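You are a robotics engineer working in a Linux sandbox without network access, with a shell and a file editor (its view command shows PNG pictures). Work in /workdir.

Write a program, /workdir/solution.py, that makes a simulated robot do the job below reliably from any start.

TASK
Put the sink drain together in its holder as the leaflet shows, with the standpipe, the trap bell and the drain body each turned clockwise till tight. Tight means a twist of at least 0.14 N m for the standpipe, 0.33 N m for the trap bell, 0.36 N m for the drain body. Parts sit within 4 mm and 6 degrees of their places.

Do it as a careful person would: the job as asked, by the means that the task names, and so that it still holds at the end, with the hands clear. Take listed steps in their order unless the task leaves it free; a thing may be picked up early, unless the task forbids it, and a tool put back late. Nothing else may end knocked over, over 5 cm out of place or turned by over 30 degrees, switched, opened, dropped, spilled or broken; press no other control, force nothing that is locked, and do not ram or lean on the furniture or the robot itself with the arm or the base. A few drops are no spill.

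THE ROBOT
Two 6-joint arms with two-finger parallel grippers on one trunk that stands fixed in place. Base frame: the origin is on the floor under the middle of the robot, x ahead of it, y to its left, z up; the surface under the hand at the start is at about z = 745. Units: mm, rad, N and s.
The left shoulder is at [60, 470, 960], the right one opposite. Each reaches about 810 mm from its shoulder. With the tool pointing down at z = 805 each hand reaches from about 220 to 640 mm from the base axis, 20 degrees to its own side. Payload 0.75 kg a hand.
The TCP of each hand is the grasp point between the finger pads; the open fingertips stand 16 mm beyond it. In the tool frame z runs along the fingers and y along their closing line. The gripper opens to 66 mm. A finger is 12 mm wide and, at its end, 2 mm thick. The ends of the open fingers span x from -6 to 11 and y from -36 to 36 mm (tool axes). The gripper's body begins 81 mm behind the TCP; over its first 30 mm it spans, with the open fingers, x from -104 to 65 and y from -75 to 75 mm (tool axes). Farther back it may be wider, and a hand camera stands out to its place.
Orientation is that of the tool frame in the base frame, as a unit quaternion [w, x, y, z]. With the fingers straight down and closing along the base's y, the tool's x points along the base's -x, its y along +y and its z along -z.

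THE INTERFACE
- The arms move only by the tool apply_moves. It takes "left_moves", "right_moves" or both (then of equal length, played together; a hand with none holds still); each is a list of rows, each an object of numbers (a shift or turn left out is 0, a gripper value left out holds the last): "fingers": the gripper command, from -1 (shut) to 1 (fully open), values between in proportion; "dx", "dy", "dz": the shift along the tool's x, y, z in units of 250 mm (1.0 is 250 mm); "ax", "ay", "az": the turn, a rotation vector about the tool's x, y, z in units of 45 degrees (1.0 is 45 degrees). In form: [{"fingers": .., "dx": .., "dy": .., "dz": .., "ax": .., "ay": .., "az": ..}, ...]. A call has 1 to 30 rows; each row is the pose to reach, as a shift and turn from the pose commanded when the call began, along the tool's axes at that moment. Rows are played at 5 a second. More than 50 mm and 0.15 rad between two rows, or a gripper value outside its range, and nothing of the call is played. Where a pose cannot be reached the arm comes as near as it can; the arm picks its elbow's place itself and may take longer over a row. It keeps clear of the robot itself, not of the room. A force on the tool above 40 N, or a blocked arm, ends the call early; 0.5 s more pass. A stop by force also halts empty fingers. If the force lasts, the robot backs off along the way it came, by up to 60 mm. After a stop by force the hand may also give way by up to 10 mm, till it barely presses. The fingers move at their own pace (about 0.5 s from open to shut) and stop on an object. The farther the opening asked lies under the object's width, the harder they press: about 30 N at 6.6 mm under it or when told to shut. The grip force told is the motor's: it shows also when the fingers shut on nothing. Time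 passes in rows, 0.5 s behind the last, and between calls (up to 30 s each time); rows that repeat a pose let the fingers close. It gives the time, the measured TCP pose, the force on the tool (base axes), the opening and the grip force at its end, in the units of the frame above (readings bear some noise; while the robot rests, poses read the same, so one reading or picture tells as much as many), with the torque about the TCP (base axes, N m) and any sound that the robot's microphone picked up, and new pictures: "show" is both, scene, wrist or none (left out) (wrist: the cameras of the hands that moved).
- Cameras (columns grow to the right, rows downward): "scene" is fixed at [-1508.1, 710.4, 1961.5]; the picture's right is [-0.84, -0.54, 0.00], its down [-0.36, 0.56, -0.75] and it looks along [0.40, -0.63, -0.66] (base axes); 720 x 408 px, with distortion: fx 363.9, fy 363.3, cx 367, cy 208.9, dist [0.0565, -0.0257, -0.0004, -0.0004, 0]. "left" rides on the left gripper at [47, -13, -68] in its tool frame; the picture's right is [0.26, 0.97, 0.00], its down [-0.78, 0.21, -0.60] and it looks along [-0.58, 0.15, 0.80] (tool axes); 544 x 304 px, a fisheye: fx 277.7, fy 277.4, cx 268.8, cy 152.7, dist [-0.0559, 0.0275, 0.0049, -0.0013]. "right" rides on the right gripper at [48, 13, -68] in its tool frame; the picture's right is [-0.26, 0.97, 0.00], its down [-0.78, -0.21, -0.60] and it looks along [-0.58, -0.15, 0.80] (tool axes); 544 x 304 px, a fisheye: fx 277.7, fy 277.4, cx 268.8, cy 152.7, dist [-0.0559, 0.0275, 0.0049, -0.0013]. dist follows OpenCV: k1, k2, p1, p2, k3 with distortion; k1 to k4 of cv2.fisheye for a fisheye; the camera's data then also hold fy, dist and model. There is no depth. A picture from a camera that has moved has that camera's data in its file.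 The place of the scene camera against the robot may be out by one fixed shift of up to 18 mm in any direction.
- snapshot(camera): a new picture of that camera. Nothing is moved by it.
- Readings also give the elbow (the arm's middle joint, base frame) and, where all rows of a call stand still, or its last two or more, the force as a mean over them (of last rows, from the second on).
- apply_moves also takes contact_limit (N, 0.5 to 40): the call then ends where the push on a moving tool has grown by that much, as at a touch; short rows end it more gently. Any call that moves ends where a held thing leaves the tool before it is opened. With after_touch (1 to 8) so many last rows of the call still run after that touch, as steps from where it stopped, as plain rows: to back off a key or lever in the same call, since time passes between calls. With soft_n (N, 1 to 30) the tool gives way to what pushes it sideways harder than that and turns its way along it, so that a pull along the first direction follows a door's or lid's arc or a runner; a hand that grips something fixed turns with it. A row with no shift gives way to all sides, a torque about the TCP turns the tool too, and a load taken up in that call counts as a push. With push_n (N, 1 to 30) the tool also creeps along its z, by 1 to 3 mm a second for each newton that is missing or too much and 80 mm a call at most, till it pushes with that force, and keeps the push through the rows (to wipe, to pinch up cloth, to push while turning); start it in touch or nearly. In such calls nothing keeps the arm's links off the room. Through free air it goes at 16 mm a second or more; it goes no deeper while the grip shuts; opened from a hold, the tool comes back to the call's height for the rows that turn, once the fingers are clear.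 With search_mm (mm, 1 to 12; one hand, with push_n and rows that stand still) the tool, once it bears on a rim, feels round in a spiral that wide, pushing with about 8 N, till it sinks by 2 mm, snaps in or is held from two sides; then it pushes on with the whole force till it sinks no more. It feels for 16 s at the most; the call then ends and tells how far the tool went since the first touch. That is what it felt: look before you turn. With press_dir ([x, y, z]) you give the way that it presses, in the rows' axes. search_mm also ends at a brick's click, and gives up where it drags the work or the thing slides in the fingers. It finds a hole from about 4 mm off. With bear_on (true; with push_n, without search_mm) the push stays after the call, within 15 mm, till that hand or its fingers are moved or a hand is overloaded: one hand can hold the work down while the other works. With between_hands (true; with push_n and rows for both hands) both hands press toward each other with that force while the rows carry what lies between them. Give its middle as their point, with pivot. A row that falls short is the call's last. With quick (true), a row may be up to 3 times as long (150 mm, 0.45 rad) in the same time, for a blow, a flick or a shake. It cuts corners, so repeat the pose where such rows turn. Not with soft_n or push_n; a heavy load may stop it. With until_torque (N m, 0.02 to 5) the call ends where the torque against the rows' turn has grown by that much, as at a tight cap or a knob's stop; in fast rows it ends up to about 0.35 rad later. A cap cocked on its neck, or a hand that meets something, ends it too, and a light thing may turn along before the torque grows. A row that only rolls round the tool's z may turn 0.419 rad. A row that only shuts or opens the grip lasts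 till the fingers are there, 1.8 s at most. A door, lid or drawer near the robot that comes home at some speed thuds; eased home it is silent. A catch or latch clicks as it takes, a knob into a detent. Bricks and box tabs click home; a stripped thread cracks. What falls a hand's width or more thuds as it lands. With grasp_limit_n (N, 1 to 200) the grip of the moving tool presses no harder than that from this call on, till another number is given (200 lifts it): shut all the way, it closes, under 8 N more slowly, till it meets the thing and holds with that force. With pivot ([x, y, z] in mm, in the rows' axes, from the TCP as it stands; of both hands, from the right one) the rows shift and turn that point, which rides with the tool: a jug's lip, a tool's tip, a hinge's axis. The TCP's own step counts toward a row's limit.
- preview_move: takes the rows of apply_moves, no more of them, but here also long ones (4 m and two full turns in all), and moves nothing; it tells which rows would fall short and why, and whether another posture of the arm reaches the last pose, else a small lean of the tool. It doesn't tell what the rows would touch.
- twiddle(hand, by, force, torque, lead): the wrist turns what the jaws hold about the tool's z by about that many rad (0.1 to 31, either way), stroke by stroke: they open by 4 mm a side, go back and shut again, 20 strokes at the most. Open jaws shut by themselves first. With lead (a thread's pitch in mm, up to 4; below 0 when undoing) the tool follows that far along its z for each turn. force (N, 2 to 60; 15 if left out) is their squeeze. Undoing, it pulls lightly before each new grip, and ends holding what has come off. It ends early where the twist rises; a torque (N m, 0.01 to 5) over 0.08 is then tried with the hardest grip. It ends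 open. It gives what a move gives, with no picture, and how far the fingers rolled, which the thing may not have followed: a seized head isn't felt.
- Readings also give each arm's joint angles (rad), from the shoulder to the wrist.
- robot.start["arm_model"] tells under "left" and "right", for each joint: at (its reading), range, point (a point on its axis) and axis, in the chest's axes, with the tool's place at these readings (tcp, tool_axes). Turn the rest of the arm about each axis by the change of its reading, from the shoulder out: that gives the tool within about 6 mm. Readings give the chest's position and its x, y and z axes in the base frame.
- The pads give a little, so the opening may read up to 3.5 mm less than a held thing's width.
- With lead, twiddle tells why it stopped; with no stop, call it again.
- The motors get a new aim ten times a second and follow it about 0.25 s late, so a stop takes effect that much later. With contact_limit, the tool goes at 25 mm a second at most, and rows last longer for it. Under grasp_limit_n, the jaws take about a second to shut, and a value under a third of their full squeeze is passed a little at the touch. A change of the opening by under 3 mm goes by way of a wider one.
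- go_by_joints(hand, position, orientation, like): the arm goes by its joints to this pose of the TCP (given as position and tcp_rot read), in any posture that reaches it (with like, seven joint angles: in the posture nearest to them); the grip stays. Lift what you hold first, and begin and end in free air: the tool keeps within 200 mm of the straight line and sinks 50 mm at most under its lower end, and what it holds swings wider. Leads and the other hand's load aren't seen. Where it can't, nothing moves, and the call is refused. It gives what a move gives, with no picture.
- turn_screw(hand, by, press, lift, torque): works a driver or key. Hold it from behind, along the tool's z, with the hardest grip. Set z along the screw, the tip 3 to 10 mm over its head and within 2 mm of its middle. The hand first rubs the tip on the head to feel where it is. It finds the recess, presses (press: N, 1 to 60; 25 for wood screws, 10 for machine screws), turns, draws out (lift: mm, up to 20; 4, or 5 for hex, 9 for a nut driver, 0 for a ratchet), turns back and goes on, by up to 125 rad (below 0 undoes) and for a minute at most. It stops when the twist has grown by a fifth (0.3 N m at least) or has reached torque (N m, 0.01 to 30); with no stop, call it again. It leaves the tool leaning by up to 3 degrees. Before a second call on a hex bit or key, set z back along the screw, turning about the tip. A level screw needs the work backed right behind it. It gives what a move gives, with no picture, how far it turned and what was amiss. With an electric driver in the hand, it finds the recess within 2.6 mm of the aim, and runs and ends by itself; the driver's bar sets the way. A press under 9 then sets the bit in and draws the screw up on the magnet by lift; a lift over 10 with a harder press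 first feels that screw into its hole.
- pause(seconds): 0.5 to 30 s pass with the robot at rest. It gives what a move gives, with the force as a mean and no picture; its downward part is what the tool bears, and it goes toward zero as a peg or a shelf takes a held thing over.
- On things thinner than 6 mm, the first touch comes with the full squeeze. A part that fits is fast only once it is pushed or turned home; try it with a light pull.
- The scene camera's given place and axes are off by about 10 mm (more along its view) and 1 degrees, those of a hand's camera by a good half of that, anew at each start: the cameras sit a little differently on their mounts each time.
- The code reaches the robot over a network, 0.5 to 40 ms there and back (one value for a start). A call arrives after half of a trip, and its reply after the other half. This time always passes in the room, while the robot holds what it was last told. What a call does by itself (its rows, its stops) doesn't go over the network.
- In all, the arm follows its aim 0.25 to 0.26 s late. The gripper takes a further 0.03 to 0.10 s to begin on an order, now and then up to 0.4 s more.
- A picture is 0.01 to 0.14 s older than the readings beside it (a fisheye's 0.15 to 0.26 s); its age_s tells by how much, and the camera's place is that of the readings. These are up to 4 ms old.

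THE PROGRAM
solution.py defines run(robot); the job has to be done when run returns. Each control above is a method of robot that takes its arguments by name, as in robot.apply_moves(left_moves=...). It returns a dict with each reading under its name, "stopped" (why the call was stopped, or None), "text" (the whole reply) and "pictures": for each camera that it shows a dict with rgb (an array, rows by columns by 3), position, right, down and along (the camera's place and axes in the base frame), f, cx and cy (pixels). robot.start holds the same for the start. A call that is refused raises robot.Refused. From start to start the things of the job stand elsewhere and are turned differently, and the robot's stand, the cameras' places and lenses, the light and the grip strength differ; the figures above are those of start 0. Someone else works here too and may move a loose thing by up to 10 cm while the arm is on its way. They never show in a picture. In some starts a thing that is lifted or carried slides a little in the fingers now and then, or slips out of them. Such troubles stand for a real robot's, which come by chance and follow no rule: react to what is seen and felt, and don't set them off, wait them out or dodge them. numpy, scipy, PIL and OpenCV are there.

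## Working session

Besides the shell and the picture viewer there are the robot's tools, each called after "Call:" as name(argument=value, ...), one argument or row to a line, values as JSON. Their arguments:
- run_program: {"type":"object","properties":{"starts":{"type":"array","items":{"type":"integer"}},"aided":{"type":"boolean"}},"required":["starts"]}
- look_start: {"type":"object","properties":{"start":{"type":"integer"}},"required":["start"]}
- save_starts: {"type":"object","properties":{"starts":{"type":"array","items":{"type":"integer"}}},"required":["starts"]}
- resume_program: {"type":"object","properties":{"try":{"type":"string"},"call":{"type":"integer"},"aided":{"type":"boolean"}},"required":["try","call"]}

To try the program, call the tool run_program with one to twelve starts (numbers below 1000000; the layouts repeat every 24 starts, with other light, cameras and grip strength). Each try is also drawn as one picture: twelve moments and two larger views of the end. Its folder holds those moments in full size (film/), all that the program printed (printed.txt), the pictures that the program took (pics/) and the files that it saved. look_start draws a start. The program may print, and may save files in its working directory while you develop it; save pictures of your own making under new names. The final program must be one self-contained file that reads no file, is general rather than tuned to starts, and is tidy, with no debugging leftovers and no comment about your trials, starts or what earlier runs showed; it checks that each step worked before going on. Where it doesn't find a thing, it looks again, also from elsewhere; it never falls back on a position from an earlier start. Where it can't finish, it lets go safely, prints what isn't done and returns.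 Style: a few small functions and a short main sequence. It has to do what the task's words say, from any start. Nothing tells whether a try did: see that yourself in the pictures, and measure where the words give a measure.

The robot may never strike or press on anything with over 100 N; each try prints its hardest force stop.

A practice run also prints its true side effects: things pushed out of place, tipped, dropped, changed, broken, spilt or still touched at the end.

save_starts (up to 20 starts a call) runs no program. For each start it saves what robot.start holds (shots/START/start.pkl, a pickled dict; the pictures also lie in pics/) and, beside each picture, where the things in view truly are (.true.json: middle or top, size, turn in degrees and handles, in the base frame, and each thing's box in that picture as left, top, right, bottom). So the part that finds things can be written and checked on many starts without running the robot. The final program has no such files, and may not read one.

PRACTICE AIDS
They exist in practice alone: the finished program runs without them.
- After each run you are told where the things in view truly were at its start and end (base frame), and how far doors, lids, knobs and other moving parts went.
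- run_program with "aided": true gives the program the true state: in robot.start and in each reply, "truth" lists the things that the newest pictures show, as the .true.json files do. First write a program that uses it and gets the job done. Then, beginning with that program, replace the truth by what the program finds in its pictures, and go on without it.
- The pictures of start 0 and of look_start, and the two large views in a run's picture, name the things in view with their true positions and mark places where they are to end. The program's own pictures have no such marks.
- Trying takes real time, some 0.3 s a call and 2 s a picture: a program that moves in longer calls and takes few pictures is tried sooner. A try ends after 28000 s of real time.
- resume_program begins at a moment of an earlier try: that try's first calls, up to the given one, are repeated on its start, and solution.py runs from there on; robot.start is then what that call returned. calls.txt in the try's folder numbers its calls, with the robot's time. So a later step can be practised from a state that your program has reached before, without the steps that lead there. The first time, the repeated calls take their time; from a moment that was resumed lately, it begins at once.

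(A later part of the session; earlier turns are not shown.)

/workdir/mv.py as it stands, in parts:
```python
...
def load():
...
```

```bash
cd /workdir; cat src/d_plan.py; cat src/y_dev.py src/z_log.py; cat exp.py
```

```text
# ---------------------------------------------------------------- planning

def block(xs, ys, zs):
    return np.array([(x, y, z) for x in xs for y in ys for z in zs], float)


GRIPPER = np.vstack([block((-28, 0, 32), np.linspace(-75, 75, 9), (-76, -108)),
                     block((45, 65), (-30, -10, 10, 30), (-58, -76, -95)),
                     block((-104, -75, -50), (-22, 0, 22), (-92, -130)),
                     block((-30, 30), (-30, 30), (-140, -180, -220))])


def hand_points(width):
    finger = np.linspace(FINGER[:4], FINGER[4:8], 5).reshape(-1, 3)
    finger = np.vstack([finger, FINGER[8:]]) + [0, width / 2, 0]
    return np.vstack([GRIPPER, finger, finger * [1, -1, 1]])


def clearance(points, things):
    """The least distance from the points to the things, each taken as a solid cylinder."""
    least = 100.0
    for thing in things:
        if thing.pose is not None:
            p = apply(inv(thing.pose), points.reshape(-1, 3))
            for radius, top in BULK[thing.name]:
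                least = min(least, np.maximum(norm(p[:, :2], axis=1) - radius, p[:, 2] - top).min())
    return least


BULK = {'holder': [(62, 34), (100, 11)], 'trap cup': [(54, 66), (82, 32)], 'standpipe': [(17, 44)],
        'trap bell': [(29, 58)], 'gasket': [(55, 5), (70, 0)], 'drain body': [(60, 95)],
        'strainer basket': [(46, 36)], 'splash guard': [(46, 8), (10, 27)]}


def bearing(arm, point):
    return np.arctan2(*(point - arm.model.shoulder)[1::-1])


def grasp_pose(part, middle, heading, lean, side):
    """The tool pose that holds an upright part from a heading, on its left (1) or right (-1) rim."""
    radius, height, along = part.grip[:3]
    R = leaning(heading, lean)
    return pose(R, middle + rot_z(heading) @ [0, side * radius, height] - R @ [3, 0, along])


def raised(arm, T, z):
    """The pose lifted to a height, and drawn toward the shoulder if that is needed to reach it."""
    T = shift(z=max(0, z - T[2, 3])) @ T
    wrist = T[:3, 3] - arm.model.hand * T[:3, 2] - arm.model.shoulder
    over = max(0, norm(wrist[:2]) - np.sqrt(600 ** 2 - wrist[2] ** 2))
    return shift(*(-over * wrist[:2] / norm(wrist[:2]))) @ T


def travel(arm, T, things, load=None, width=None):
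    """Goes up, across and down to a pose, as low as leaves room above the things."""
    points = hand_points(max(arm.width, width or 0))
    if load is not None:
        points = np.vstack([points, load])
    here, options = arm.model.forward(arm.goal), []
    for z in np.arange(min(here[2, 3], T[2, 3]), 1040, 15):
        ends = raised(arm, here, z), raised(arm, T, z)
        a, b = (arm.model.inverse(end, 604.5) for end in ends)
        if a is not None and b is not None:
            swept = np.array([apply(arm.model.forward(q), points) for q in np.linspace(a, b, 25)])
            options.append((min(clearance(swept, things), swept[..., 2].min() - TABLE, 22), -z, ends))
            if options[-1][0] >= 22:
                break
    if not options:
        raise Failure(f'the {arm.side} arm finds no way to {T[:3, 3].round()}')
    start, end = max(options, key=lambda option: option[:2])[2]
    if norm(start - here) > 1:
        arm.line(start, 15)
    if arm.drifted:
        arm.reset()
    arm.swing(end, width=width)
    if norm(end - T) > 1:
        arm.line(T, 15)


def room(arm, T, part, things, rise):
    """How comfortable a grasp pose is: what is left of reach and of clearance; None if it is impossible."""
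    above = shift(z=rise) @ T
    if arm.model.inverse(T, 601) is None or arm.model.inverse(above, 602) is None:
        return None
    points = apply(T, hand_points(part.grip[4]))
    gap = min(clearance(points, things), points[:len(GRIPPER), 2].min() - TABLE)
    spare = 602 - norm(above[:3, 3] - arm.model.hand * above[:3, 2] - arm.model.shoulder)
    return None if gap < 3 else min(gap, 25) + .6 * min(spare, 20)


def plan_grasp(arms, part, goal, things):
    """The best way to take a part to its goal: arm, heading at the part, heading at the goal, lean, side."""
    others = [t for t in things if t is not part]
    loose = [t for t in others if t.pose is not None and norm(t.pose[:2, 3] - goal[:2, 3]) > 20]
    keyed, plans = part.name in ('trap cup', 'strainer basket'), []
    for arm in arms:
        for lean in rad(np.arange(15, 56, 5)):
            for side in (1, -1) if part.grip[0] else (0,):
                def rate(T, heading, around, rise):
                    return room(arm, grasp_pose(part, T[:3, 3], heading, lean, side), part, around, rise)
                sweep = rad(np.arange(-80, 81, 10))
                takes = bearing(arm, part.pose[:3, 3]) + sweep
                if part.name == 'strainer basket':
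                    takes = yaw_of(part.pose) + np.array([0, np.pi])
                if part.name == 'gasket':
                    takes = np.array([yaw_of(part.pose) + k * np.pi / 2 + d for k in range(4) for d in rad([-12, 0, 12] if k % 2 else [-30, -15, 0, 15, 30])])
                takes = [(r - 4 * abs(wrap(h - bearing(arm, part.pose[:3, 3]))), h) for h in takes if (r := rate(part.pose, h, others, 30)) is not None]
                if not keyed and takes:
                    takes = [max(takes)]
                for ease, take in takes:
                    puts = [take + yaw_of(goal) - yaw_of(part.pose)] if keyed else bearing(arm, goal[:3, 3]) + sweep
                    if part.name == 'strainer basket':
                        puts.append(puts[0] + np.pi)
                    for put in puts:
                        if (r := rate(goal, put, loose, 40)) is not None:
                            plans.append((ease + r - 4 * abs(wrap(put - bearing(arm, goal[:3, 3]))) - 30 * abs(lean - .45), arm, take, put, lean, side))
    if not plans:
        raise Failure(f'no hand can take the {part.name} to its place')
    return max(plans, key=lambda plan: plan[0])[1:]


def draw(view, items, S=2):
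    I = cv2.resize(view.lens['rgb'][:, :, ::-1], None, fx=S, fy=S, interpolation=cv2.INTER_CUBIC)
    for thing, T in items:
        p, n = view.outline(thing, T, [t for t, _ in items if t.pose is not None and t is not thing and _ is t.pose])
        if not len(p): continue
        px = view.project(apply(T, p)); ok = view.sees(px)
        if not ok.any(): continue
        off, c = view.snap(px[ok], n[ok], 2)
        for u, o, w in zip(px[ok], off, c):
            cv2.circle(I, tuple(np.round(((u + .5) * S - .5) * 16).astype(int)), 16, (0, 255, 0) if abs(o) < 1 and w > .2 else (0, 0, 255), -1, cv2.LINE_AA, 4)
    return cv2.rotate(I, cv2.ROTATE_180)
NPIC = [0]
def show(tag, view, items):
    NPIC[0] += 1
    cv2.imwrite('d%03d_%s.jpg' % (NPIC[0], tag.replace(' ', '_')), draw(view, items))
def deg(v): return v * [1, 1, 1, 57.3, 57.3, 57.3]
def truth_pose(robot, name, reply=None):
    for t in (reply or robot.start)['truth']:
        if t['name'] == name:
            T = pose(rot_z(rad(t['yaw'])), t['centre'][:2] + [t['foot_top_z'][0]])
            return T @ shift(-14) if name == 'trap cup' else T
class Counting:
    def __init__(s, robot): s.r = robot; s.n = 0; s.start = robot.start; s.Refused = robot.Refused
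    def __getattr__(s, k):
        f = getattr(s.r, k)
        def g(**kw):
            s.n += 1
            o = f(**kw)
            for l in o['text'].split('\n'):
                if any(w in l for w in ('sound', 'heard', 'click', 'thud', 'crack')): log('SOUND', s.n, l)
            return o
        return g
def checkpoint(tag, arms, things, **extra):
    r = arms[0].robot
    A = [dict({k: v for k, v in a.__dict__.items() if k not in ('robot', 'reply', 'model', 'nominal')}, model=a.model.__dict__) for a in arms]
    pickle.dump((r.n, A, [t.pose for t in things], extra), open('ck_%s_%d.pkl' % (tag.replace(' ', '_'), r.n), 'wb'))
def restore(robot):
    robot.n, A, P, extra = pickle.loads(bytes.fromhex(CKPT))
    arms = []
    for d in A:
        a = Arm.__new__(Arm); a.__dict__.update(d); a.robot = robot; a.drifted = d.get('drifted', False); a.nominal = Linkage(a.side)
        a.model = Linkage(a.side); a.model.__dict__.update(d['model']); a.reply = robot.start; arms.append(a)
    things = make_things()
    for t, p in zip(things, P): t.pose = p
    return arms, things, extra
import pickle
np.set_printoptions(precision=2, suppress=True, linewidth=170, legacy='1.25')
def log(*a):
    def f(x):
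        if isinstance(x, (tuple, list)): return '(' + ' '.join(f(y) for y in x) + ')'
        return '%.2f' % x if isinstance(x, (float, np.floating)) else str(x)
    print(*[f(x) for x in a], flush=True)
def observe(obs, target, things, items, tag, dist=230, lean=20, swing=0):
    T = viewpoint(obs, target, dist, rad(swing), rad(lean))
    travel(obs, T, things, width=66)
    v = obs.look(); show(tag, v, items); return v
def pick(arms, part, goal, things):
    arm, take, put, lean, side = plan_grasp(arms, part, goal, things)
    log(part.name, arm.side, np.degrees([take, put, lean]), side)
    others = [t for t in things if t is not part]
    travel(arm, viewpoint(arm, part.pose[:3, 3] + [0, 0, part.grip[1]*.7], 180, take - bearing(arm, part.pose[:3, 3]), 0.2), things, width=66)
    v = arm.look(); P = truth_pose(arm.robot, part.name, arm.reply)
    if P is None or norm(P[:3, 3] - part.pose[:3, 3]) > 5:
        log('moved', P); 
        if P is None:
            park(arm); arm.look(); P = truth_pose(arm.robot, part.name, arm.reply)
        part.pose = P; return pick(arms, part, goal, things)
    f = fit(part, part.pose, [v], [10, 10, 1, .004, .004, 1e-4], [t for t in others if t.pose is not None])
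    log(' seen', f.quality, f.count, deg(to_vec(inv(part.pose) @ f.pose))); 
    part.pose = pose(part.pose[:3, :3], f.pose[:3, 3])
    G = grasp_pose(part, part.pose[:3, 3], take, lean, side)
    travel(arm, shift(z=25) @ G, others, width=part.grip[4]); arm.settle(shift(z=25) @ G)
    v = arm.look(); P = truth_pose(arm.robot, part.name, arm.reply); show('above', v, [(part, part.pose)])
    if P is None or norm(P[:3, 3] - part.pose[:3, 3]) > 5:
        log('moved', P); 
        if P is None:
            park(arm); arm.look(); P = truth_pose(arm.robot, part.name, arm.reply)
        part.pose = P; return pick(arms, part, goal, things)
    arm.line(G, 6); arm.settle(G)
    log(' at', deg(to_vec(inv(G) @ arm.tool)))
    held = inv(arm.tool) @ part.pose
    arm.fingers(0); log(' shut', arm.width, arm.reply[arm.side + '_grip_force'], deg(to_vec(inv(G) @ arm.tool)))
    arm.line(shift(z=25) @ G, 8)
    v = arm.look(); f = fit(part, arm.tool @ held, [v], [3, 3, 3, .06, .06, .001]); show('held', v, [(part, f.pose)])
    log(' held', arm.width, f.quality, f.count, deg(to_vec(inv(arm.tool @ held) @ f.pose)))
    part.pose = None
    return arm, inv(arm.tool) @ f.pose, put - take

def inhand(arm, part, held, tag='held'):
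    v = arm.look(); T0 = arm.tool @ held
    fs = [fit(part, shift(z=-d) @ T0, [v], [3, 3, 3, .06, .06, .001], spans=(10, 7, 5, 4, 3, 2, 2)) for d in (0, 3, 6, 9)]
    f = max(fs, key=lambda f: f.quality); show(tag, v, [(part, f.pose)])
    log(' held', arm.width, f.quality, f.count, deg(to_vec(inv(T0) @ f.pose)))
    return inv(arm.tool) @ f.pose
def bring(arms, part, things, up):
    holder = things[0]
    goal = holder.pose @ shift(z=part.seat); y0 = yaw_of(part.pose)
    arm, held, turn = pick(arms, part, goal, things)
    goal = pose(rot_z(y0 + turn), goal[:3, 3])
    load = apply(held, arc(BULK[part.name][0][0], 0, 12)[:, :3])
    T = shift(z=up) @ goal @ inv(held)
    travel(arm, T, things, load); arm.settle(T)
    held = inhand(arm, part, held)
    arm.settle(shift(z=up) @ goal @ inv(held))
    return arm, held, goal
def lower(arm, held, goal, up, to=-8, *names):
    for z in range(up - 4, to - 1, -4):
        arm.line(shift(z=z) @ goal @ inv(held), 4, free=False, hold=1)
        log(' down', z, deg(to_vec(inv(goal) @ arm.tool @ held)), arm.reply[arm.side + '_ft_force'], tr(arm, *names) if names else '')
def twist(arm, axis):
    M = np.array(arm.reply[arm.side + '_moment']); F = np.array(arm.reply[arm.side + '_ft_force'])
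    return M[2] + np.cross((arm.tool[:3, 3] - axis) / 1000, F)[2], M @ arm.tool[:3, 2]
def stroke(arm, axis, angle, step=10, sink=0):
    T0 = arm.model.forward(arm.goal); M0 = arm.tool
    for a in np.arange(step, angle + .1, step):
        W = shift(*axis) @ spin(-rad(a)) @ shift(*-axis) @ shift(z=-sink * a / 360)
        arm.line(W @ T0, free=False, hold=1)
        D = arm.tool @ inv(W @ M0)
        log('  ', a, apply(D, axis) - axis + [0, 0, -sink * a / 360], np.degrees(to_vec(D)[3:]), twist(arm, axis), arm.reply[arm.side + '_ft_force'], arm.width)
def tr(arm, *names):
    r = arm.robot.snapshot(camera=arm.side)
    return [(t['name'][-4:], t['centre'], t['yaw'], t['tilt'], t['foot_top_z'][0]) for t in r['truth'] if t['name'] in names]
def stroke2(arm, axis, angle, name, step=20, sink=0, every=1, **opt):
    T0 = arm.model.forward(arm.goal); M0 = arm.tool
    for k, a in enumerate(np.arange(step, angle + .1, step)):
        W = shift(*axis) @ spin(-rad(a)) @ shift(*-axis) @ shift(z=-sink * a / 360)
        W0 = [shift(*axis) @ spin(-rad(b)) @ shift(*-axis) @ shift(z=-sink * b / 360) for b in np.linspace(a - step, a, int(step / 4) + 1)[1:]]
        ok = arm.follow([arm.solve(w @ T0) for w in W0], free=False, hold=1, **opt)
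        D = arm.tool @ inv(W @ M0)
        log('  ', a, apply(D, axis) - axis + [0, 0, -sink * a / 360], np.degrees(to_vec(D)[3:]), twist(arm, axis), arm.reply[arm.side + '_ft_force'], arm.width, tr(arm, name) if (k + 1) % every == 0 else '')
        if not ok: return
def turn(arm, axis, angle, sink, **opt):
    T0 = arm.model.forward(arm.goal); M0 = arm.tool
    W = [shift(*axis) @ spin(-b) @ shift(*-axis) @ shift(z=-sink * b / 2 / np.pi) for b in np.linspace(0, angle, 28)[1:]]
    ok = arm.follow([arm.solve(w @ T0) for w in W], free=False, hold=2, **opt)
    D = arm.tool @ inv(M0)
    log('  turned', ok, apply(D, axis) - axis, np.degrees(to_vec(D)[3:]), twist(arm, axis), arm.reply[arm.side + '_ft_force'], arm.width)
    return ok
def orbit(arm, axis, angle, sink=0, **opt):
    T0 = arm.model.forward(arm.goal)
    n = max(2, int(abs(angle) / rad(4.5)))
    return arm.follow([arm.solve(shift(*axis) @ spin(b) @ shift(*-axis) @ shift(z=sink * b / 2 / np.pi) @ T0) for b in np.linspace(0, angle, n + 1)[1:]], **opt)
def report(arm, axis, G, *names):
    D = arm.tool @ inv(G); C = arm.model.forward(arm.goal) @ inv(G)
    log('  %.0f' % np.degrees(yaw_of(C)), apply(D, axis) - axis, np.degrees(to_vec(inv(C) @ D)[3:]), twist(arm, axis), arm.reply[arm.side + '_ft_force'], arm.width, tr(arm, *names))
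def span(arm, part, centre, lean, side):
    h = bearing(arm, centre) + side * np.arctan2(part.grip[0], 200 * np.sin(lean))
    ok = lambda a: arm.model.inverse(grasp_pose(part, centre, h + rad(a), lean, side), 600) is not None
    ends = []
    for s in (1, -1):
        a = 0
        while a < 70 and ok(s * (a + 5)): a += 5
        ends.append(h + s * rad(a))
    return ends
def offs(arm, held, goal, name, up, offsets, press=-5):
    for d in offsets:
        g = shift(*d) @ goal
        arm.line(shift(z=up + 6) @ arm.tool if arm.tool[2,3] < (shift(z=up)@g@inv(held))[2,3]-2 else arm.tool, 5)
        arm.settle(shift(z=up) @ g @ inv(held), .6)
        log('off', d, tr(arm, name, 'trap cup'))
        arm.line(shift(z=press) @ g @ inv(held), 2, free=False)
        log('   down', (arm.tool @ held)[:3, 3] - goal[:3, 3], arm.reply[arm.side + '_ft_force'], tr(arm, name, 'trap cup'))
        if (arm.tool @ held)[2, 3] - goal[2, 3] > 2.5:
            for r in (2, 4):
                arm.follow([arm.solve(shift(r * np.cos(a), r * np.sin(a), press) @ g @ inv(held)) for a in np.arange(0, 6.3, .45)]+[arm.solve(shift(z=press) @ g @ inv(held))], free=False)
                log('   wiggle', r, (arm.tool @ held)[:3, 3] - goal[:3, 3], arm.reply[arm.side + '_ft_force'], tr(arm, name, 'trap cup'))
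                if (arm.tool @ held)[2, 3] - goal[2, 3] < 2.5: break
        arm.goal = arm.q
```

```bash
cd /workdir; cat mv.py lastpics.sh mont.py; ls shots shots/0 shots/0/pics; cat shots/0/pics/*left.true.json | head -c 3500; ls runs
```

```text
import pickle,numpy as np,cv2
from dev import *
def load():
    d,data=pickle.load(open('met4.pkl','rb'));out={}
    for s,(th,ims) in data.items():
        V=[]
        for im in ims:
            v=View.__new__(View);v.lens=im['c'];v.image=im['img'];v.camera=im['C'];v.free=im['mask'].astype(np.uint8).copy();v.name=im['name'];v.ok=im['fit']>.6
            v.free[:3]=0;v.free[-3:]=0;v.free[:,:22]=0;v.free[:,-22:]=0
            if v.ok:V.append(v)
        out[s]=(th,V)
    return out
def rect(v,T,ax,ay,org,n=300,k=3):
    a,b=np.meshgrid((np.arange(n)-n/2)/k,(n/2-np.arange(n))/k)
    P=np.array(org)+a[...,None]*np.array(ax)+b[...,None]*np.array(ay)
    I=sample(v.image,v.project(apply(T,P)))[:,:,::-1].clip(0,255).astype(np.uint8).copy()
    for g in range(-n//2//(10*k),n//2//(10*k)+1):
        for h in range(-n//2//(10*k),n//2//(10*k)+1): cv2.circle(I,(n//2+g*10*k,n//2+h*10*k),1 if g or h else 3,(0,0,255),-1)
    return I
#!/bin/bash
d=$(ls -d runs/*/ | tail -1); [ -n "$3" ] && d=$3; python3 mont.py v/a.png ${1:-3} ${2:-0.6} $d/d*.jpg; ls $d/*.pkl 2>/dev/null
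import sys,cv2,numpy as np
def mont(ims,cols,out,scale=1,labels=None):
    ims=[cv2.imread(i) if isinstance(i,str) else i for i in ims]
    ims=[cv2.resize(i,None,fx=scale,fy=scale,interpolation=cv2.INTER_CUBIC) for i in ims]
    h=max(i.shape[0] for i in ims);w=max(i.shape[1] for i in ims)
    rows=(len(ims)+cols-1)//cols
    M=np.zeros((rows*h,cols*w,3),np.uint8)
    for k,i in enumerate(ims):
        if labels: cv2.putText(i,str(labels[k]),(4,14),0,0.5,(0,255,255),1)
        M[k//cols*h:k//cols*h+i.shape[0],k%cols*w:k%cols*w+i.shape[1]]=i
    cv2.imwrite(out,M)
if __name__=='__main__':
    fs=sys.argv[4:]
    mont(fs,int(sys.argv[2]),sys.argv[1],float(sys.argv[3]),[f.split('/')[-1][:-4] for f in fs])
shots:
0
1
10
11
2
3
4
5
6
7
8
9

shots/0:
pics
start.pkl

shots/0/pics:
000_left.json
000_left.png
000_left.true.json
000_right.json
000_right.png
000_right.true.json
000_scene.json
000_scene.png
000_scene.true.json
{"time_s": 0.0, "things": [{"name": "trap cup", "centre": [439.0, 241.0, 778.0], "size": [136.0, 108.0, 66.0], "yaw": -63.0, "tilt": 0, "foot_top_z": [745.0, 811.0], "box": [340, 100, 448, 194]}, {"name": "gasket", "centre": [332.0, -247.0, 759.0], "size": [109.0, 109.0, 5.0], "yaw": -71.0, "tilt": 0, "foot_top_z": [757.0, 762.0], "box": [-13, -72, 91, 57]}, {"name": "strainer basket", "centre": [485.0, -254.0, 763.0], "size": [92.0, 92.0, 36.0], "yaw": -119.0, "tilt": 0, "foot_top_z": [745.0, 781.0], "box": [7, 71, 59, 107]}, {"name": "splash guard", "centre": [289.0, -50.0, 758.0], "size": [92.0, 92.0, 27.0], "yaw": 99.0, "tilt": 0, "foot_top_z": [745.0, 772.0], "box": [128, -87, 233, 9]}, {"name": "standpipe", "centre": [438.0, -141.0, 767.0], "size": [33.0, 31.0, 44.0], "yaw": 175.0, "tilt": 0, "foot_top_z": [745.0, 789.0], "box": [72, 64, 113, 90]}, {"name":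 "trap bell", "centre": [295.0, 65.0, 774.0], "size": [58.0, 58.0, 58.0], "yaw": -94.0, "tilt": 0, "foot_top_z": [745.0, 803.0], "box": [264, -47, 333, 17]}, {"name": "drain body", "centre": [647.0, -311.0, 792.0], "size": [120.0, 120.0, 95.0], "yaw": -16.0, "tilt": 0, "foot_top_z": [745.0, 840.0], "box": [10, 177, 69, 245]}, {"name": "gasket rest", "centre": [332.0, -247.0, 751.0], "size": [124.0, 66.0, 12.0], "yaw": -71.0, "tilt": 0, "foot_top_z": [745.0, 757.0], "box": [-13, -60, 100, 46]}, {"name": "leaflet", "centre": [716.0, 66.0, 878.0], "size": [420.0, 193.0, 265.0], "yaw": -85.0, "tilt": 0, "foot_top_z": [745.0, 1010.0], "box": [45, 190, 380, 394]}, {"name": "valve plate", "centre": [361.0, -515.0, 750.0], "size": [136.0, 122.0, 10.0], "yaw": -90.0, "tilt": 0, "foot_top_z": [745.0, 755.0]}, {"name": "dark post", "centre": [525.0, -555.0, 824.0], "size": [23.0, 23.0, 118.0], "yaw": -90.0, "tilt": 0, "foot_top_z": [765.0, 883.0]}, {"name": "pale post", "centre": [585.0, -555.0, 827.0], "size": [19.0, 19.0, 124.0], "yaw": -90.0, "tilt": 0, "foot_top_z": [765.0, 889.0]}]}002_start1
003_start0
004_start0
005_start0
005_start1
005_start4
006_start0
007_start0
008_start0
009_start0
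010_start0
011_start0
012_start0
013_start0
014_start0
015_start0
016_start0
017_start0
018_start0
019_start0
020_start0
021_start0
022_start0
023_start0
024_start0
025_start0
026_start0
```

View /workdir/start0/pics/000_left.png

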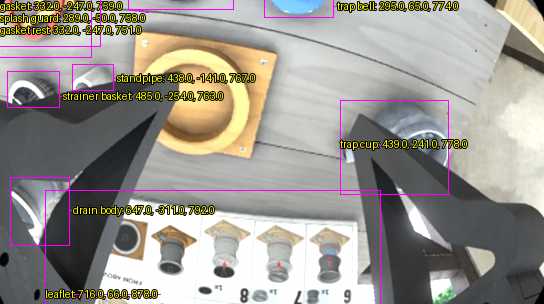

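```bash
cd /workdir; cat > lay.py <<'E'
import json,glob
def layouts():
    out={}
    for s in range(12):
        d={}
        for f in glob.glob(f'shots/{s}/pics/*.true.json'):
            for t in json.load(open(f))['things']: d[t['name']]=t
        out[s]=d
    return out
if __name__=='__main__':
    for s,d in layouts().items():
        print(s,' '.join('%s(%d,%d,%d)'%(n.split()[-1][:5],*d[n]['centre'][:2],d[n]['yaw']) for n in ['valve plate','trap cup','standpipe','trap bell','gasket','drain body','strainer basket','splash guard','leaflet'] if n in d), [ (n,d[n]['centre'],d[n]['size']) for n in d if n not in ['valve plate','trap cup','standpipe','trap bell','gasket','drain body','strainer basket','splash guard','leaflet','gasket rest'] ] if s<3 else '')
E
python3 lay.py; python3 mont.py v/a.png 4 0.7 shots/{0,1,2,3,4,5,6,7,8,9,10,11}/pics/000_left.png shots/{0,1,2,3}/pics/000_right.png
```

```text
0 plate(361,-515,-90) cup(439,241,-63) stand(438,-141,175) bell(295,65,-94) gaske(332,-247,-71) body(647,-311,-16) baske(485,-254,-119) guard(289,-50,99) leafl(716,66,-85) [('dark post', [525.0, -555.0, 824.0], [23.0, 23.0, 118.0]), ('pale post', [585.0, -555.0, 827.0], [19.0, 19.0, 124.0])]
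1 plate(461,-565,-90) cup(590,181,-82) stand(399,-100,61) bell(397,243,8) gaske(394,-253,-80) body(605,-234,113) baske(643,-405,-104) guard(409,118,-13) []
2 cup(519,272,-66) stand(400,369,-64) bell(369,171,-59) gaske(409,-159,-99) body(572,-94,98) baske(417,-316,-74) guard(326,3,63) []
3 plate(461,-515,-90) cup(570,255,-75) stand(483,121,162) bell(419,284,-28) gaske(394,-208,-94) body(613,-187,104) baske(604,-333,-101) guard(388,-22,79) 
4 plate(361,-515,-90) cup(518,217,-104) stand(400,128,-179) bell(301,177,-146) gaske(323,-247,-105) body(545,-182,-78) baske(513,-331,-71) guard(301,54,-63) leafl(756,-87,-88) 
5 plate(461,-415,-90) cup(553,282,-85) stand(553,400,152) bell(394,125,-78) gaske(415,-81,-78) body(590,-73,-149) baske(537,-231,-108) guard(413,346,-98) leafl(812,188,-95) 
6 plate(361,-615,-90) cup(528,133,-100) stand(333,10,-173) bell(559,-28,-136) gaske(333,-300,-94) body(545,-252,69) baske(334,-437,-85) guard(304,-167,-85) 
7 cup(471,160,-89) stand(337,169,-111) bell(514,294,80) gaske(343,-131,-92) body(551,-152,-113) baske(374,-350,-68) guard(328,33,101) 
8 plate(411,-565,-90) cup(475,140,-91) stand(312,214,-110) bell(597,60,-45) gaske(376,-189,-122) body(560,-213,-76) baske(487,-404,-60) guard(346,-9,-93) 
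9 cup(563,269,-89) stand(442,240,24) bell(333,296,-36) gaske(389,-171,-96) body(581,-87,86) baske(552,-258,-72) guard(342,94,84) 
10 cup(571,239,-91) stand(345,-120,-144) bell(401,250,-3) gaske(393,-220,-90) body(540,-177,21) baske(416,-357,-96) guard(335,35,167) 
11 plate(411,-465,-90) cup(531,212,-90) stand(355,230,100) bell(386,346,149) gaske(380,-147,-89) body(515,-153,-180) baske(457,-298,-85) guard(343,45,-24) 
```

View /workdir/v/a.png

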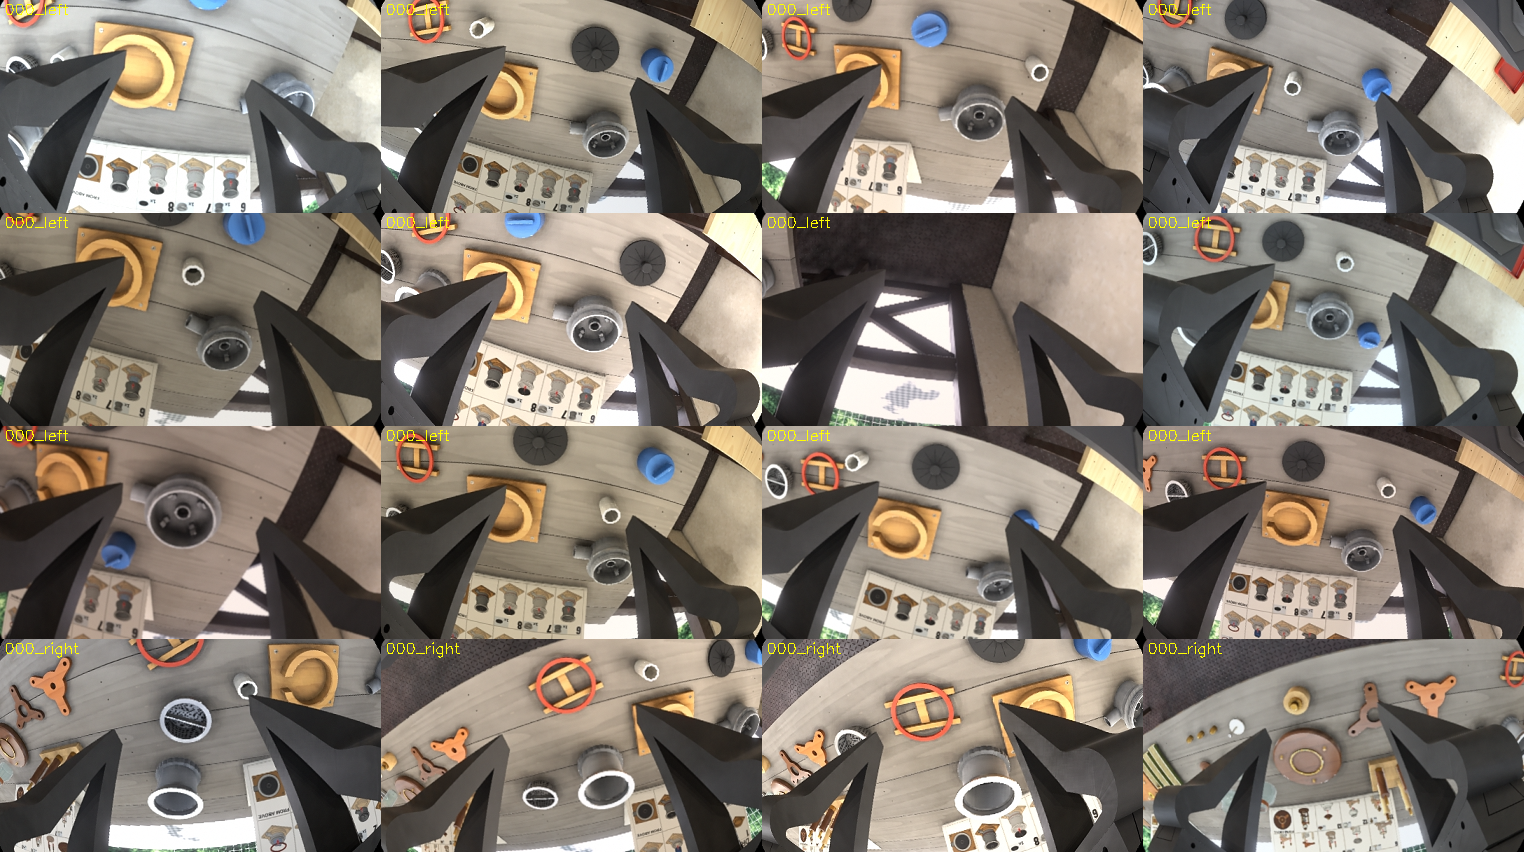

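```bash
cd /workdir; cat > t.py <<'E'
import pickle,numpy as np
np.set_printoptions(precision=2,suppress=True,linewidth=200)
for s in range(12):
    d=pickle.load(open(f'shots/{s}/start.pkl','rb'))
    print(s,d['left_position'],np.round(d['left_tcp_rot'],2),d['right_position'],np.round(d['right_tcp_rot'],2),d['chest position'] , d['arm_model']['left'] if s==-1 else '')
print(d.keys())
print(d['arm_model']['left'])
E
python3 t.py; cat m1.py | head -40; ls runs/022_start0; head -30 runs/022_start0/calls.txt
```

```text
0 [350.1, 47.9, 965.3] [-0.    0.    1.    0.01] [357.6, -216.8, 1013.8] [-0. -0.  1. -0.] [-0.1, 0.0, 960.0] 
1 [349.0, 60.0, 1031.6] [-0.    0.    1.    0.01] [340.4, -243.3, 1035.1] [-0.  0.  1. -0.] [-0.0, 0.0, 960.1] 
2 [354.2, 222.3, 1019.0] [-0.  0.  1.  0.] [344.9, -78.9, 987.0] [-0.    0.    1.   -0.01] [0.1, -0.0, 960.2] 
3 [333.3, 120.9, 1038.3] [-0.  0.  1.  0.] [314.2, -731.9, 1063.2] [-0.01  0.    1.    0.01] [-0.1, 0.1, 960.0] 
4 [337.8, 106.6, 995.2] [-0.  0.  1.  0.] [376.3, -182.7, 997.7] [-0. -0.  1. -0.] [0.0, -0.2, 960.0] 
5 [394.7, 206.2, 1007.3] [-0.  0.  1.  0.] [348.8, -58.2, 965.4] [-0.    0.    1.   -0.01] [0.0, -0.0, 960.0] 
6 [386.4, 631.5, 1051.5] [-0.02  0.    1.   -0.01] [364.7, -270.2, 1011.1] [-0.  0.  1. -0.] [0.1, 0.1, 959.9] 
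7 [273.4, 96.5, 1079.7] [-0.    0.    1.    0.01] [301.5, -186.3, 1082.8] [-0. -0.  1. -0.] [-0.2, -0.0, 959.9] 
8 [390.1, 150.1, 966.4] [-0.  0.  1.  0.] [433.5, -315.0, 1045.9] [-0.  0.  1. -0.] [0.1, 0.0, 960.1] 
9 [327.8, 134.2, 1005.7] [-0.  0.  1.  0.] [344.1, -82.7, 1002.7] [-0. -0.  1. -0.] [-0.0, -0.0, 960.1] 
10 [287.3, 40.0, 1045.8] [-0.    0.    1.    0.01] [312.1, -167.8, 1075.3] [-0.  0.  1. -0.] [0.2, -0.1, 960.1] 
11 [275.1, 93.6, 1086.1] [-0.  0.  1.  0.] [375.5, -183.7, 991.5] [-0. -0.  1. -0.] [0.1, 0.0, 960.0] 
dict_keys(['stopped', 'text', 't', 'left_position', 'left_tcp_rot', 'left_ft_force', 'left_moment', 'left_gripper_width', 'left_grip_force', 'left_joint angles', 'left_elbow', 'right_position', 'right_tcp_rot', 'right_ft_force', 'right_moment', 'right_gripper_width', 'right_grip_force', 'right_joint angles', 'right_elbow', 'chest position', 'chest axes', 'pictures', 'arm_model'])
{'at': [1.05208, 0.28309, 0.0, 1.10549, -0.00035, 1.7654, 1.05069], 'range': [[-3.05433, 3.05433], [-1.81514, 1.22173], [0.0, 0.0], [0.03491, 3.10669], [-3.05433, 3.05433], [-1.8326, 2.19911], [-3.05433, 3.05433]], 'point': [[60.0, 470.0, -48.1], [60.0, 470.0, 0.0], [60.0, 470.0, 0.0], [129.9, 347.6, 271.4], [227.4, 176.8, 307.7], [276.2, 91.4, 325.8], [275.6, 92.5, 221.1]], 'axis': [[0.0, 0.0, -1.0], [0.8684, 0.4958, 0.0], [0.0, 0.0, 0.0], [0.8684, 0.4958, 0.0], [-0.4876, 0.8541, -0.1812], [0.8684, 0.4959, 0.0004], [0.0057, -0.0109, 0.9999]], 'slides': [False, False, False, False, False, False, False], 'tcp': [275.1, 93.5, 126.1], 'tool_axes': [[-1.0, 0.0005, 0.005], [0.0005, 0.9999, 0.0109], [-0.0049, 0.0109, -0.9999]]}
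def run(robot):
    arms=[Arm(robot,'left'),Arm(robot,'right')];things=make_things();holder=things[0]
    views=calibrate(arms,holder)
    L,R=arms
    H=holder.pose[:3,3]
    rng=np.random.default_rng(0)
    for k in range(8):
        h=np.arctan2(*(H-L.model.shoulder)[1::-1])
        T=pose(leaning(h,rad(42)),H+[-10,10,130]+(rng.normal(size=3)*(15 if k%2 else 2)))
        L.swing(T) if k==0 else L.line(T)
        e=[L.tool[:3,3]-T[:3,3]]
        for i in range(4): L.follow([L.solve(T)]);e.append(L.tool[:3,3]-T[:3,3])
        log(*e,L.lead[:,1:3].ravel()*1000)
    out=[]
    for yaw in(45,-45):
        L.swing(pose(leaning(rad(yaw),0),[340,100,880]))
        if yaw==45: R.swing(pose(leaning(rad(90),rad(53)),[350,-170,930]))
        v=R.look();out.append((v.lens,v.camera,L.tool))
    pickle.dump(out,open('grip.pkl','wb'))
    pickle.dump([(v.arm.side,v.q,v.width,v.lens,v.camera) for v in views],open('views.pkl','wb'))
calls.txt
ck_basketed_552.pkl
ck_basketup_519.pkl
ck_bodied_503.pkl
d001_above.jpg
d002_held.jpg
d003_held.jpg
d004_in.jpg
film
film.png
pics
printed.txt
solution.py
1 0.8 s go_by_joints
2 1.5 s go_by_joints
3 5.6 s apply_moves
4 8.1 s apply_moves
5 12.1 s apply_moves
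6 12.8 s apply_moves
7 15.2 s apply_moves
8 16.0 s apply_moves
9 19.9 s apply_moves
10 20.6 s apply_moves
11 27.0 s apply_moves
12 27.8 s apply_moves
13 32.9 s apply_moves
14 33.6 s apply_moves
15 36.9 s apply_moves
16 37.6 s apply_moves
17 43.2 s apply_moves
18 43.9 s apply_moves
19 50.1 s apply_moves
20 50.9 s apply_moves
21 56.4 s apply_moves
22 57.1 s apply_moves
23 61.3 s apply_moves
24 62.0 s apply_moves
25 65.8 s apply_moves
26 70.7 s apply_moves
27 74.4 s apply_moves
28 75.1 s apply_moves
29 77.8 s apply_moves
30 78.5 s apply_moves
```

```bash
cd /workdir; for r in 012 013 014 ; do echo == $r; sed -n '/^def run/,/^CKPT/p' runs/${r}_start0/solution.py | grep -v ^CKPT; cut -c1-220 runs/${r}_start0/printed.txt | head -50; done
```

```text
== 012
def run(robot):
    robot=Counting(robot)
    arms,things,ex=restore(robot);holder=things[0];part=things[2];arm=arms[1];goal=ex['goal'];held=ex['held']
    axis=goal[:3,3]
    arm.reset=lambda: None
    for k in range(3):
        arm.fingers(46)
        h=bearing(arm,axis)
        G=grasp_pose(part,axis-[0,0,5],h+rad(60),rad(30),0)
        arm.swing(G);arm.settle(G);arm.fingers(0)
        log('stroke',k,robot.n,tr(arm,'standpipe'))
        arm.line(shift(z=-2)@arm.tool,free=False)
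        T0=arm.tool
        stroke2(arm,axis,112 if k==0 else 24,'standpipe',112 if k==0 else 24,2,until_torque=[.2,.1,.2][k])
        log(np.degrees(to_vec(arm.tool@inv(T0))[3:]))
        log(arm.reply['text'].replace('\n',' | ')[:300],arm.reply['stopped'])
        arm.command=arm.q;arm.goal=arm.q
stroke 0 271 ((pipe (439.00 -10.00 810.00) -137.00 0 788.00))
cut short right stopped in row 25 (right hand): the torque grew by the amount asked; the commanded pose is now the measured one ()
   112.00 [ 1.82 -0.37 -0.66] [-0.61 -0.07 20.18] (-0.02 0.02) (5.40 7.90 4.20) 31.20 ((pipe (441.00 -10.00 809.00) 132.00 0 787.00))
[ -0.31  -0.6  -91.82]
t: 457.2 | left_position: [342.2, 372.5, 1009.1] | left_tcp_rot: [0.023, 0.17, 0.985, 0.009] | left_ft_force: [1.0, -0.3, 0.0] | left_moment: [-0.01, 0.0, 0.02] | left_gripper_width: 21.6 | left_grip_force: 0.1 | left_jo
stroke 1 284 ((pipe (440.00 -11.00 810.00) 135.00 0 788.00))
cut short right stopped in row 4 (right hand): the torque grew by the amount asked; the commanded pose is now the measured one ()
   24.00 [-0.7   1.23  0.84] [ 0.55 -0.24 13.65] (-0.08 -0.09) (-10.60 -7.20 0.40) 30.60 ((pipe (439.00 -11.00 810.00) 134.00 0 788.00))
[  0.59  -0.12 -10.35]
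t: 476.4 | left_position: [342.2, 372.5, 1009.1] | left_tcp_rot: [0.023, 0.17, 0.985, 0.009] | left_ft_force: [-0.4, -0.9, 0.1] | left_moment: [0.02, -0.01, -0.02] | left_gripper_width: 21.6 | left_grip_force: 0.0 | left
stroke 2 297 ((pipe (441.00 -10.00 809.00) 134.00 0 787.00))
cut short right stopped in row 6 (right hand): the torque grew by the amount asked; the commanded pose is now the measured one ()
   24.00 [-1.54  1.4   0.81] [ 0.35 -0.66  7.46] (-0.06 -0.06) (-9.40 -7.00 -0.80) 30.70 ((pipe (440.00 -11.00 810.00) 134.00 0 788.00))
[  0.49  -0.58 -16.54]
t: 492.3 | left_position: [342.2, 372.5, 1009.1] | left_tcp_rot: [0.023, 0.17, 0.985, 0.009] | left_ft_force: [-0.2, -0.4, -0.2] | left_moment: [-0.03, 0.03, 0.03] | left_gripper_width: 21.6 | left_grip_force: 0.1 | left
== 013
def run(robot):
    robot=Counting(robot)
    arms,things,ex=restore(robot);holder=things[0];part=things[2];arm=arms[1];goal=ex['goal'];held=ex['held']
    arm.fingers(50); arm.line(shift(z=40)@arm.tool); part.pose=goal@shift(z=-6); park(arm)
    checkpoint('piped',arms,things)
    part=things[3]
    arm,held,goal=bring(arms,part,things,45)
    checkpoint('bellup',arms,things,held=held,goal=goal,arm=arms.index(arm))
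    lower(arm,held,goal,24,-16,'trap bell')
trap bell left [-59.9  -51.71  25.  ] 0
 seen 0.79 68 [ 0.63 -0.97  0.72 -0.07  0.07  0.  ]
 at [-0.36 -0.05 -0.36  0.04  0.11  0.42]
 shut 56.70 30.70 [-0.34  0.34 -0.32 -0.06  0.    0.51]
 held 56.70 0.78 42 [-0.12 -0.43 -0.1  -0.96  0.88  0.  ]
 held 56.70 0.85 41 [-0.42 -0.49  0.16 -0.57 -0.04 -0.  ]
 down 20 [ 1.68 -1.83 21.25 -0.26  0.04 -0.31] (0.70 -1.30 3.30) ((bell (439.00 -13.00 845.00) -86.00 1 815.00))
 down 16 [ 2.12 -1.64 18.02 -0.26 -0.01 -0.31] (2.10 -2.60 3.80) ((bell (439.00 -13.00 842.00) -86.00 1 812.00))
 down 12 [ 1.69 -2.06 12.8  -0.33  0.05 -0.3 ] (1.80 -1.60 4.00) ((bell (439.00 -13.00 837.00) -86.00 1 807.00))
 down 8 [ 2.13 -1.57  9.81 -0.19 -0.09 -0.33] (3.60 -4.40 4.30) ((bell (439.00 -13.00 834.00) -86.00 2 804.00))
 down 4 [ 1.04 -1.21  5.32 -0.31  0.11 -0.26] (-1.60 2.30 4.80) ((bell (440.00 -12.00 829.00) -86.00 1 799.00))
 down 0 [ 1.66 -0.81  5.06 -0.2  -0.05 -0.28] (0.40 0.70 8.20) ((bell (440.00 -12.00 829.00) -86.00 1 799.00))
 down -4 [ 2.25 -0.32  4.77 -0.15 -0.36 -0.04] (1.10 -0.10 13.80) ((bell (440.00 -12.00 829.00) -86.00 1 799.00))
 down -8 [ 2.86  0.32  4.87 -0.07 -0.62  0.14] (-2.30 5.00 17.50) ((bell (441.00 -12.00 829.00) -86.00 2 799.00))
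 down -12 [ 3.63  1.06  4.38  0.15 -0.92  0.14] (-3.20 5.70 18.60) ((bell (441.00 -13.00 829.00) -87.00 2 799.00))
 down -16 [ 4.74  2.92  1.31  0.58 -1.24  0.04] (-2.20 2.90 16.40) ((bell (440.00 -11.00 828.00) -93.00 0 799.00))
== 014
def run(robot):
    robot=Counting(robot)
    arms,things,ex=restore(robot);holder=things[0];part=things[3];arm=arms[ex['arm']];goal=ex['goal']@shift(z=4);held=ex['held']
    arm.line(shift(z=7)@goal@inv(held),8);arm.settle(shift(z=7)@goal@inv(held))
    lower(arm,held,goal,7,-5,'trap bell')
    axis=goal[:3,3]
    h=bearing(arm,axis)
    turn(arm,axis,rad(50),2,until_torque=.4);log(tr(arm,'trap bell'))
    for k in range(12):
        arm.fingers(66)
        G=grasp_pose(part,axis-[0,0,k*.6],h+rad(60),rad(30),0)
        arm.swing(G);arm.settle(G);arm.fingers(0)
        log('stroke',k,robot.n,tr(arm,'trap bell'))
        checkpoint('bell',arms,things,held=held,goal=goal)
        arm.line(shift(z=-2)@arm.tool,free=False)
        ok=turn(arm,axis,rad(120),2,until_torque=.4);log(tr(arm,'trap bell','trap cup'))
        if not ok: break
    checkpoint('belltight',arms,things,held=held,goal=goal)
 down 3 [ 0.14  1.74  4.99  0.29 -0.19  0.07] (-0.10 -0.10 2.20) ((bell (442.00 -11.00 833.00) -86.00 2 803.00))
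 down -1 [-0.47  1.32  2.92  0.18 -0.05  0.07] (1.70 -3.10 6.40) ((bell (442.00 -10.00 831.00) -86.00 2 801.00))
 down -5 [ 0.57  0.62  0.64  0.02 -0.26  0.22] (0.20 -0.20 9.80) ((bell (441.00 -11.00 829.00) -86.00 1 799.00))
  turned True [ 0.44  1.15 -1.29] [  0.33  -0.25 -49.56] (0.19 -0.11) (-13.40 12.90 4.20) 56.90
((bell (440.00 -10.00 827.00) -135.00 1 798.00))
stroke 0 331 ((bell (439.00 -10.00 827.00) -126.00 0 798.00))
cut short left stopped in row 14 (left hand): the torque grew by the amount asked; the commanded pose is now the measured one ()
  turned False [ 0.57 -0.08 -1.26] [ -0.62   0.57 -51.27] (0.06 -0.10) (-5.50 7.50 -0.20) 55.20
(( cup (440.00 -23.00 790.00) -91.00 0 757.00) (bell (440.00 -9.00 826.00) -177.00 0 797.00))
```

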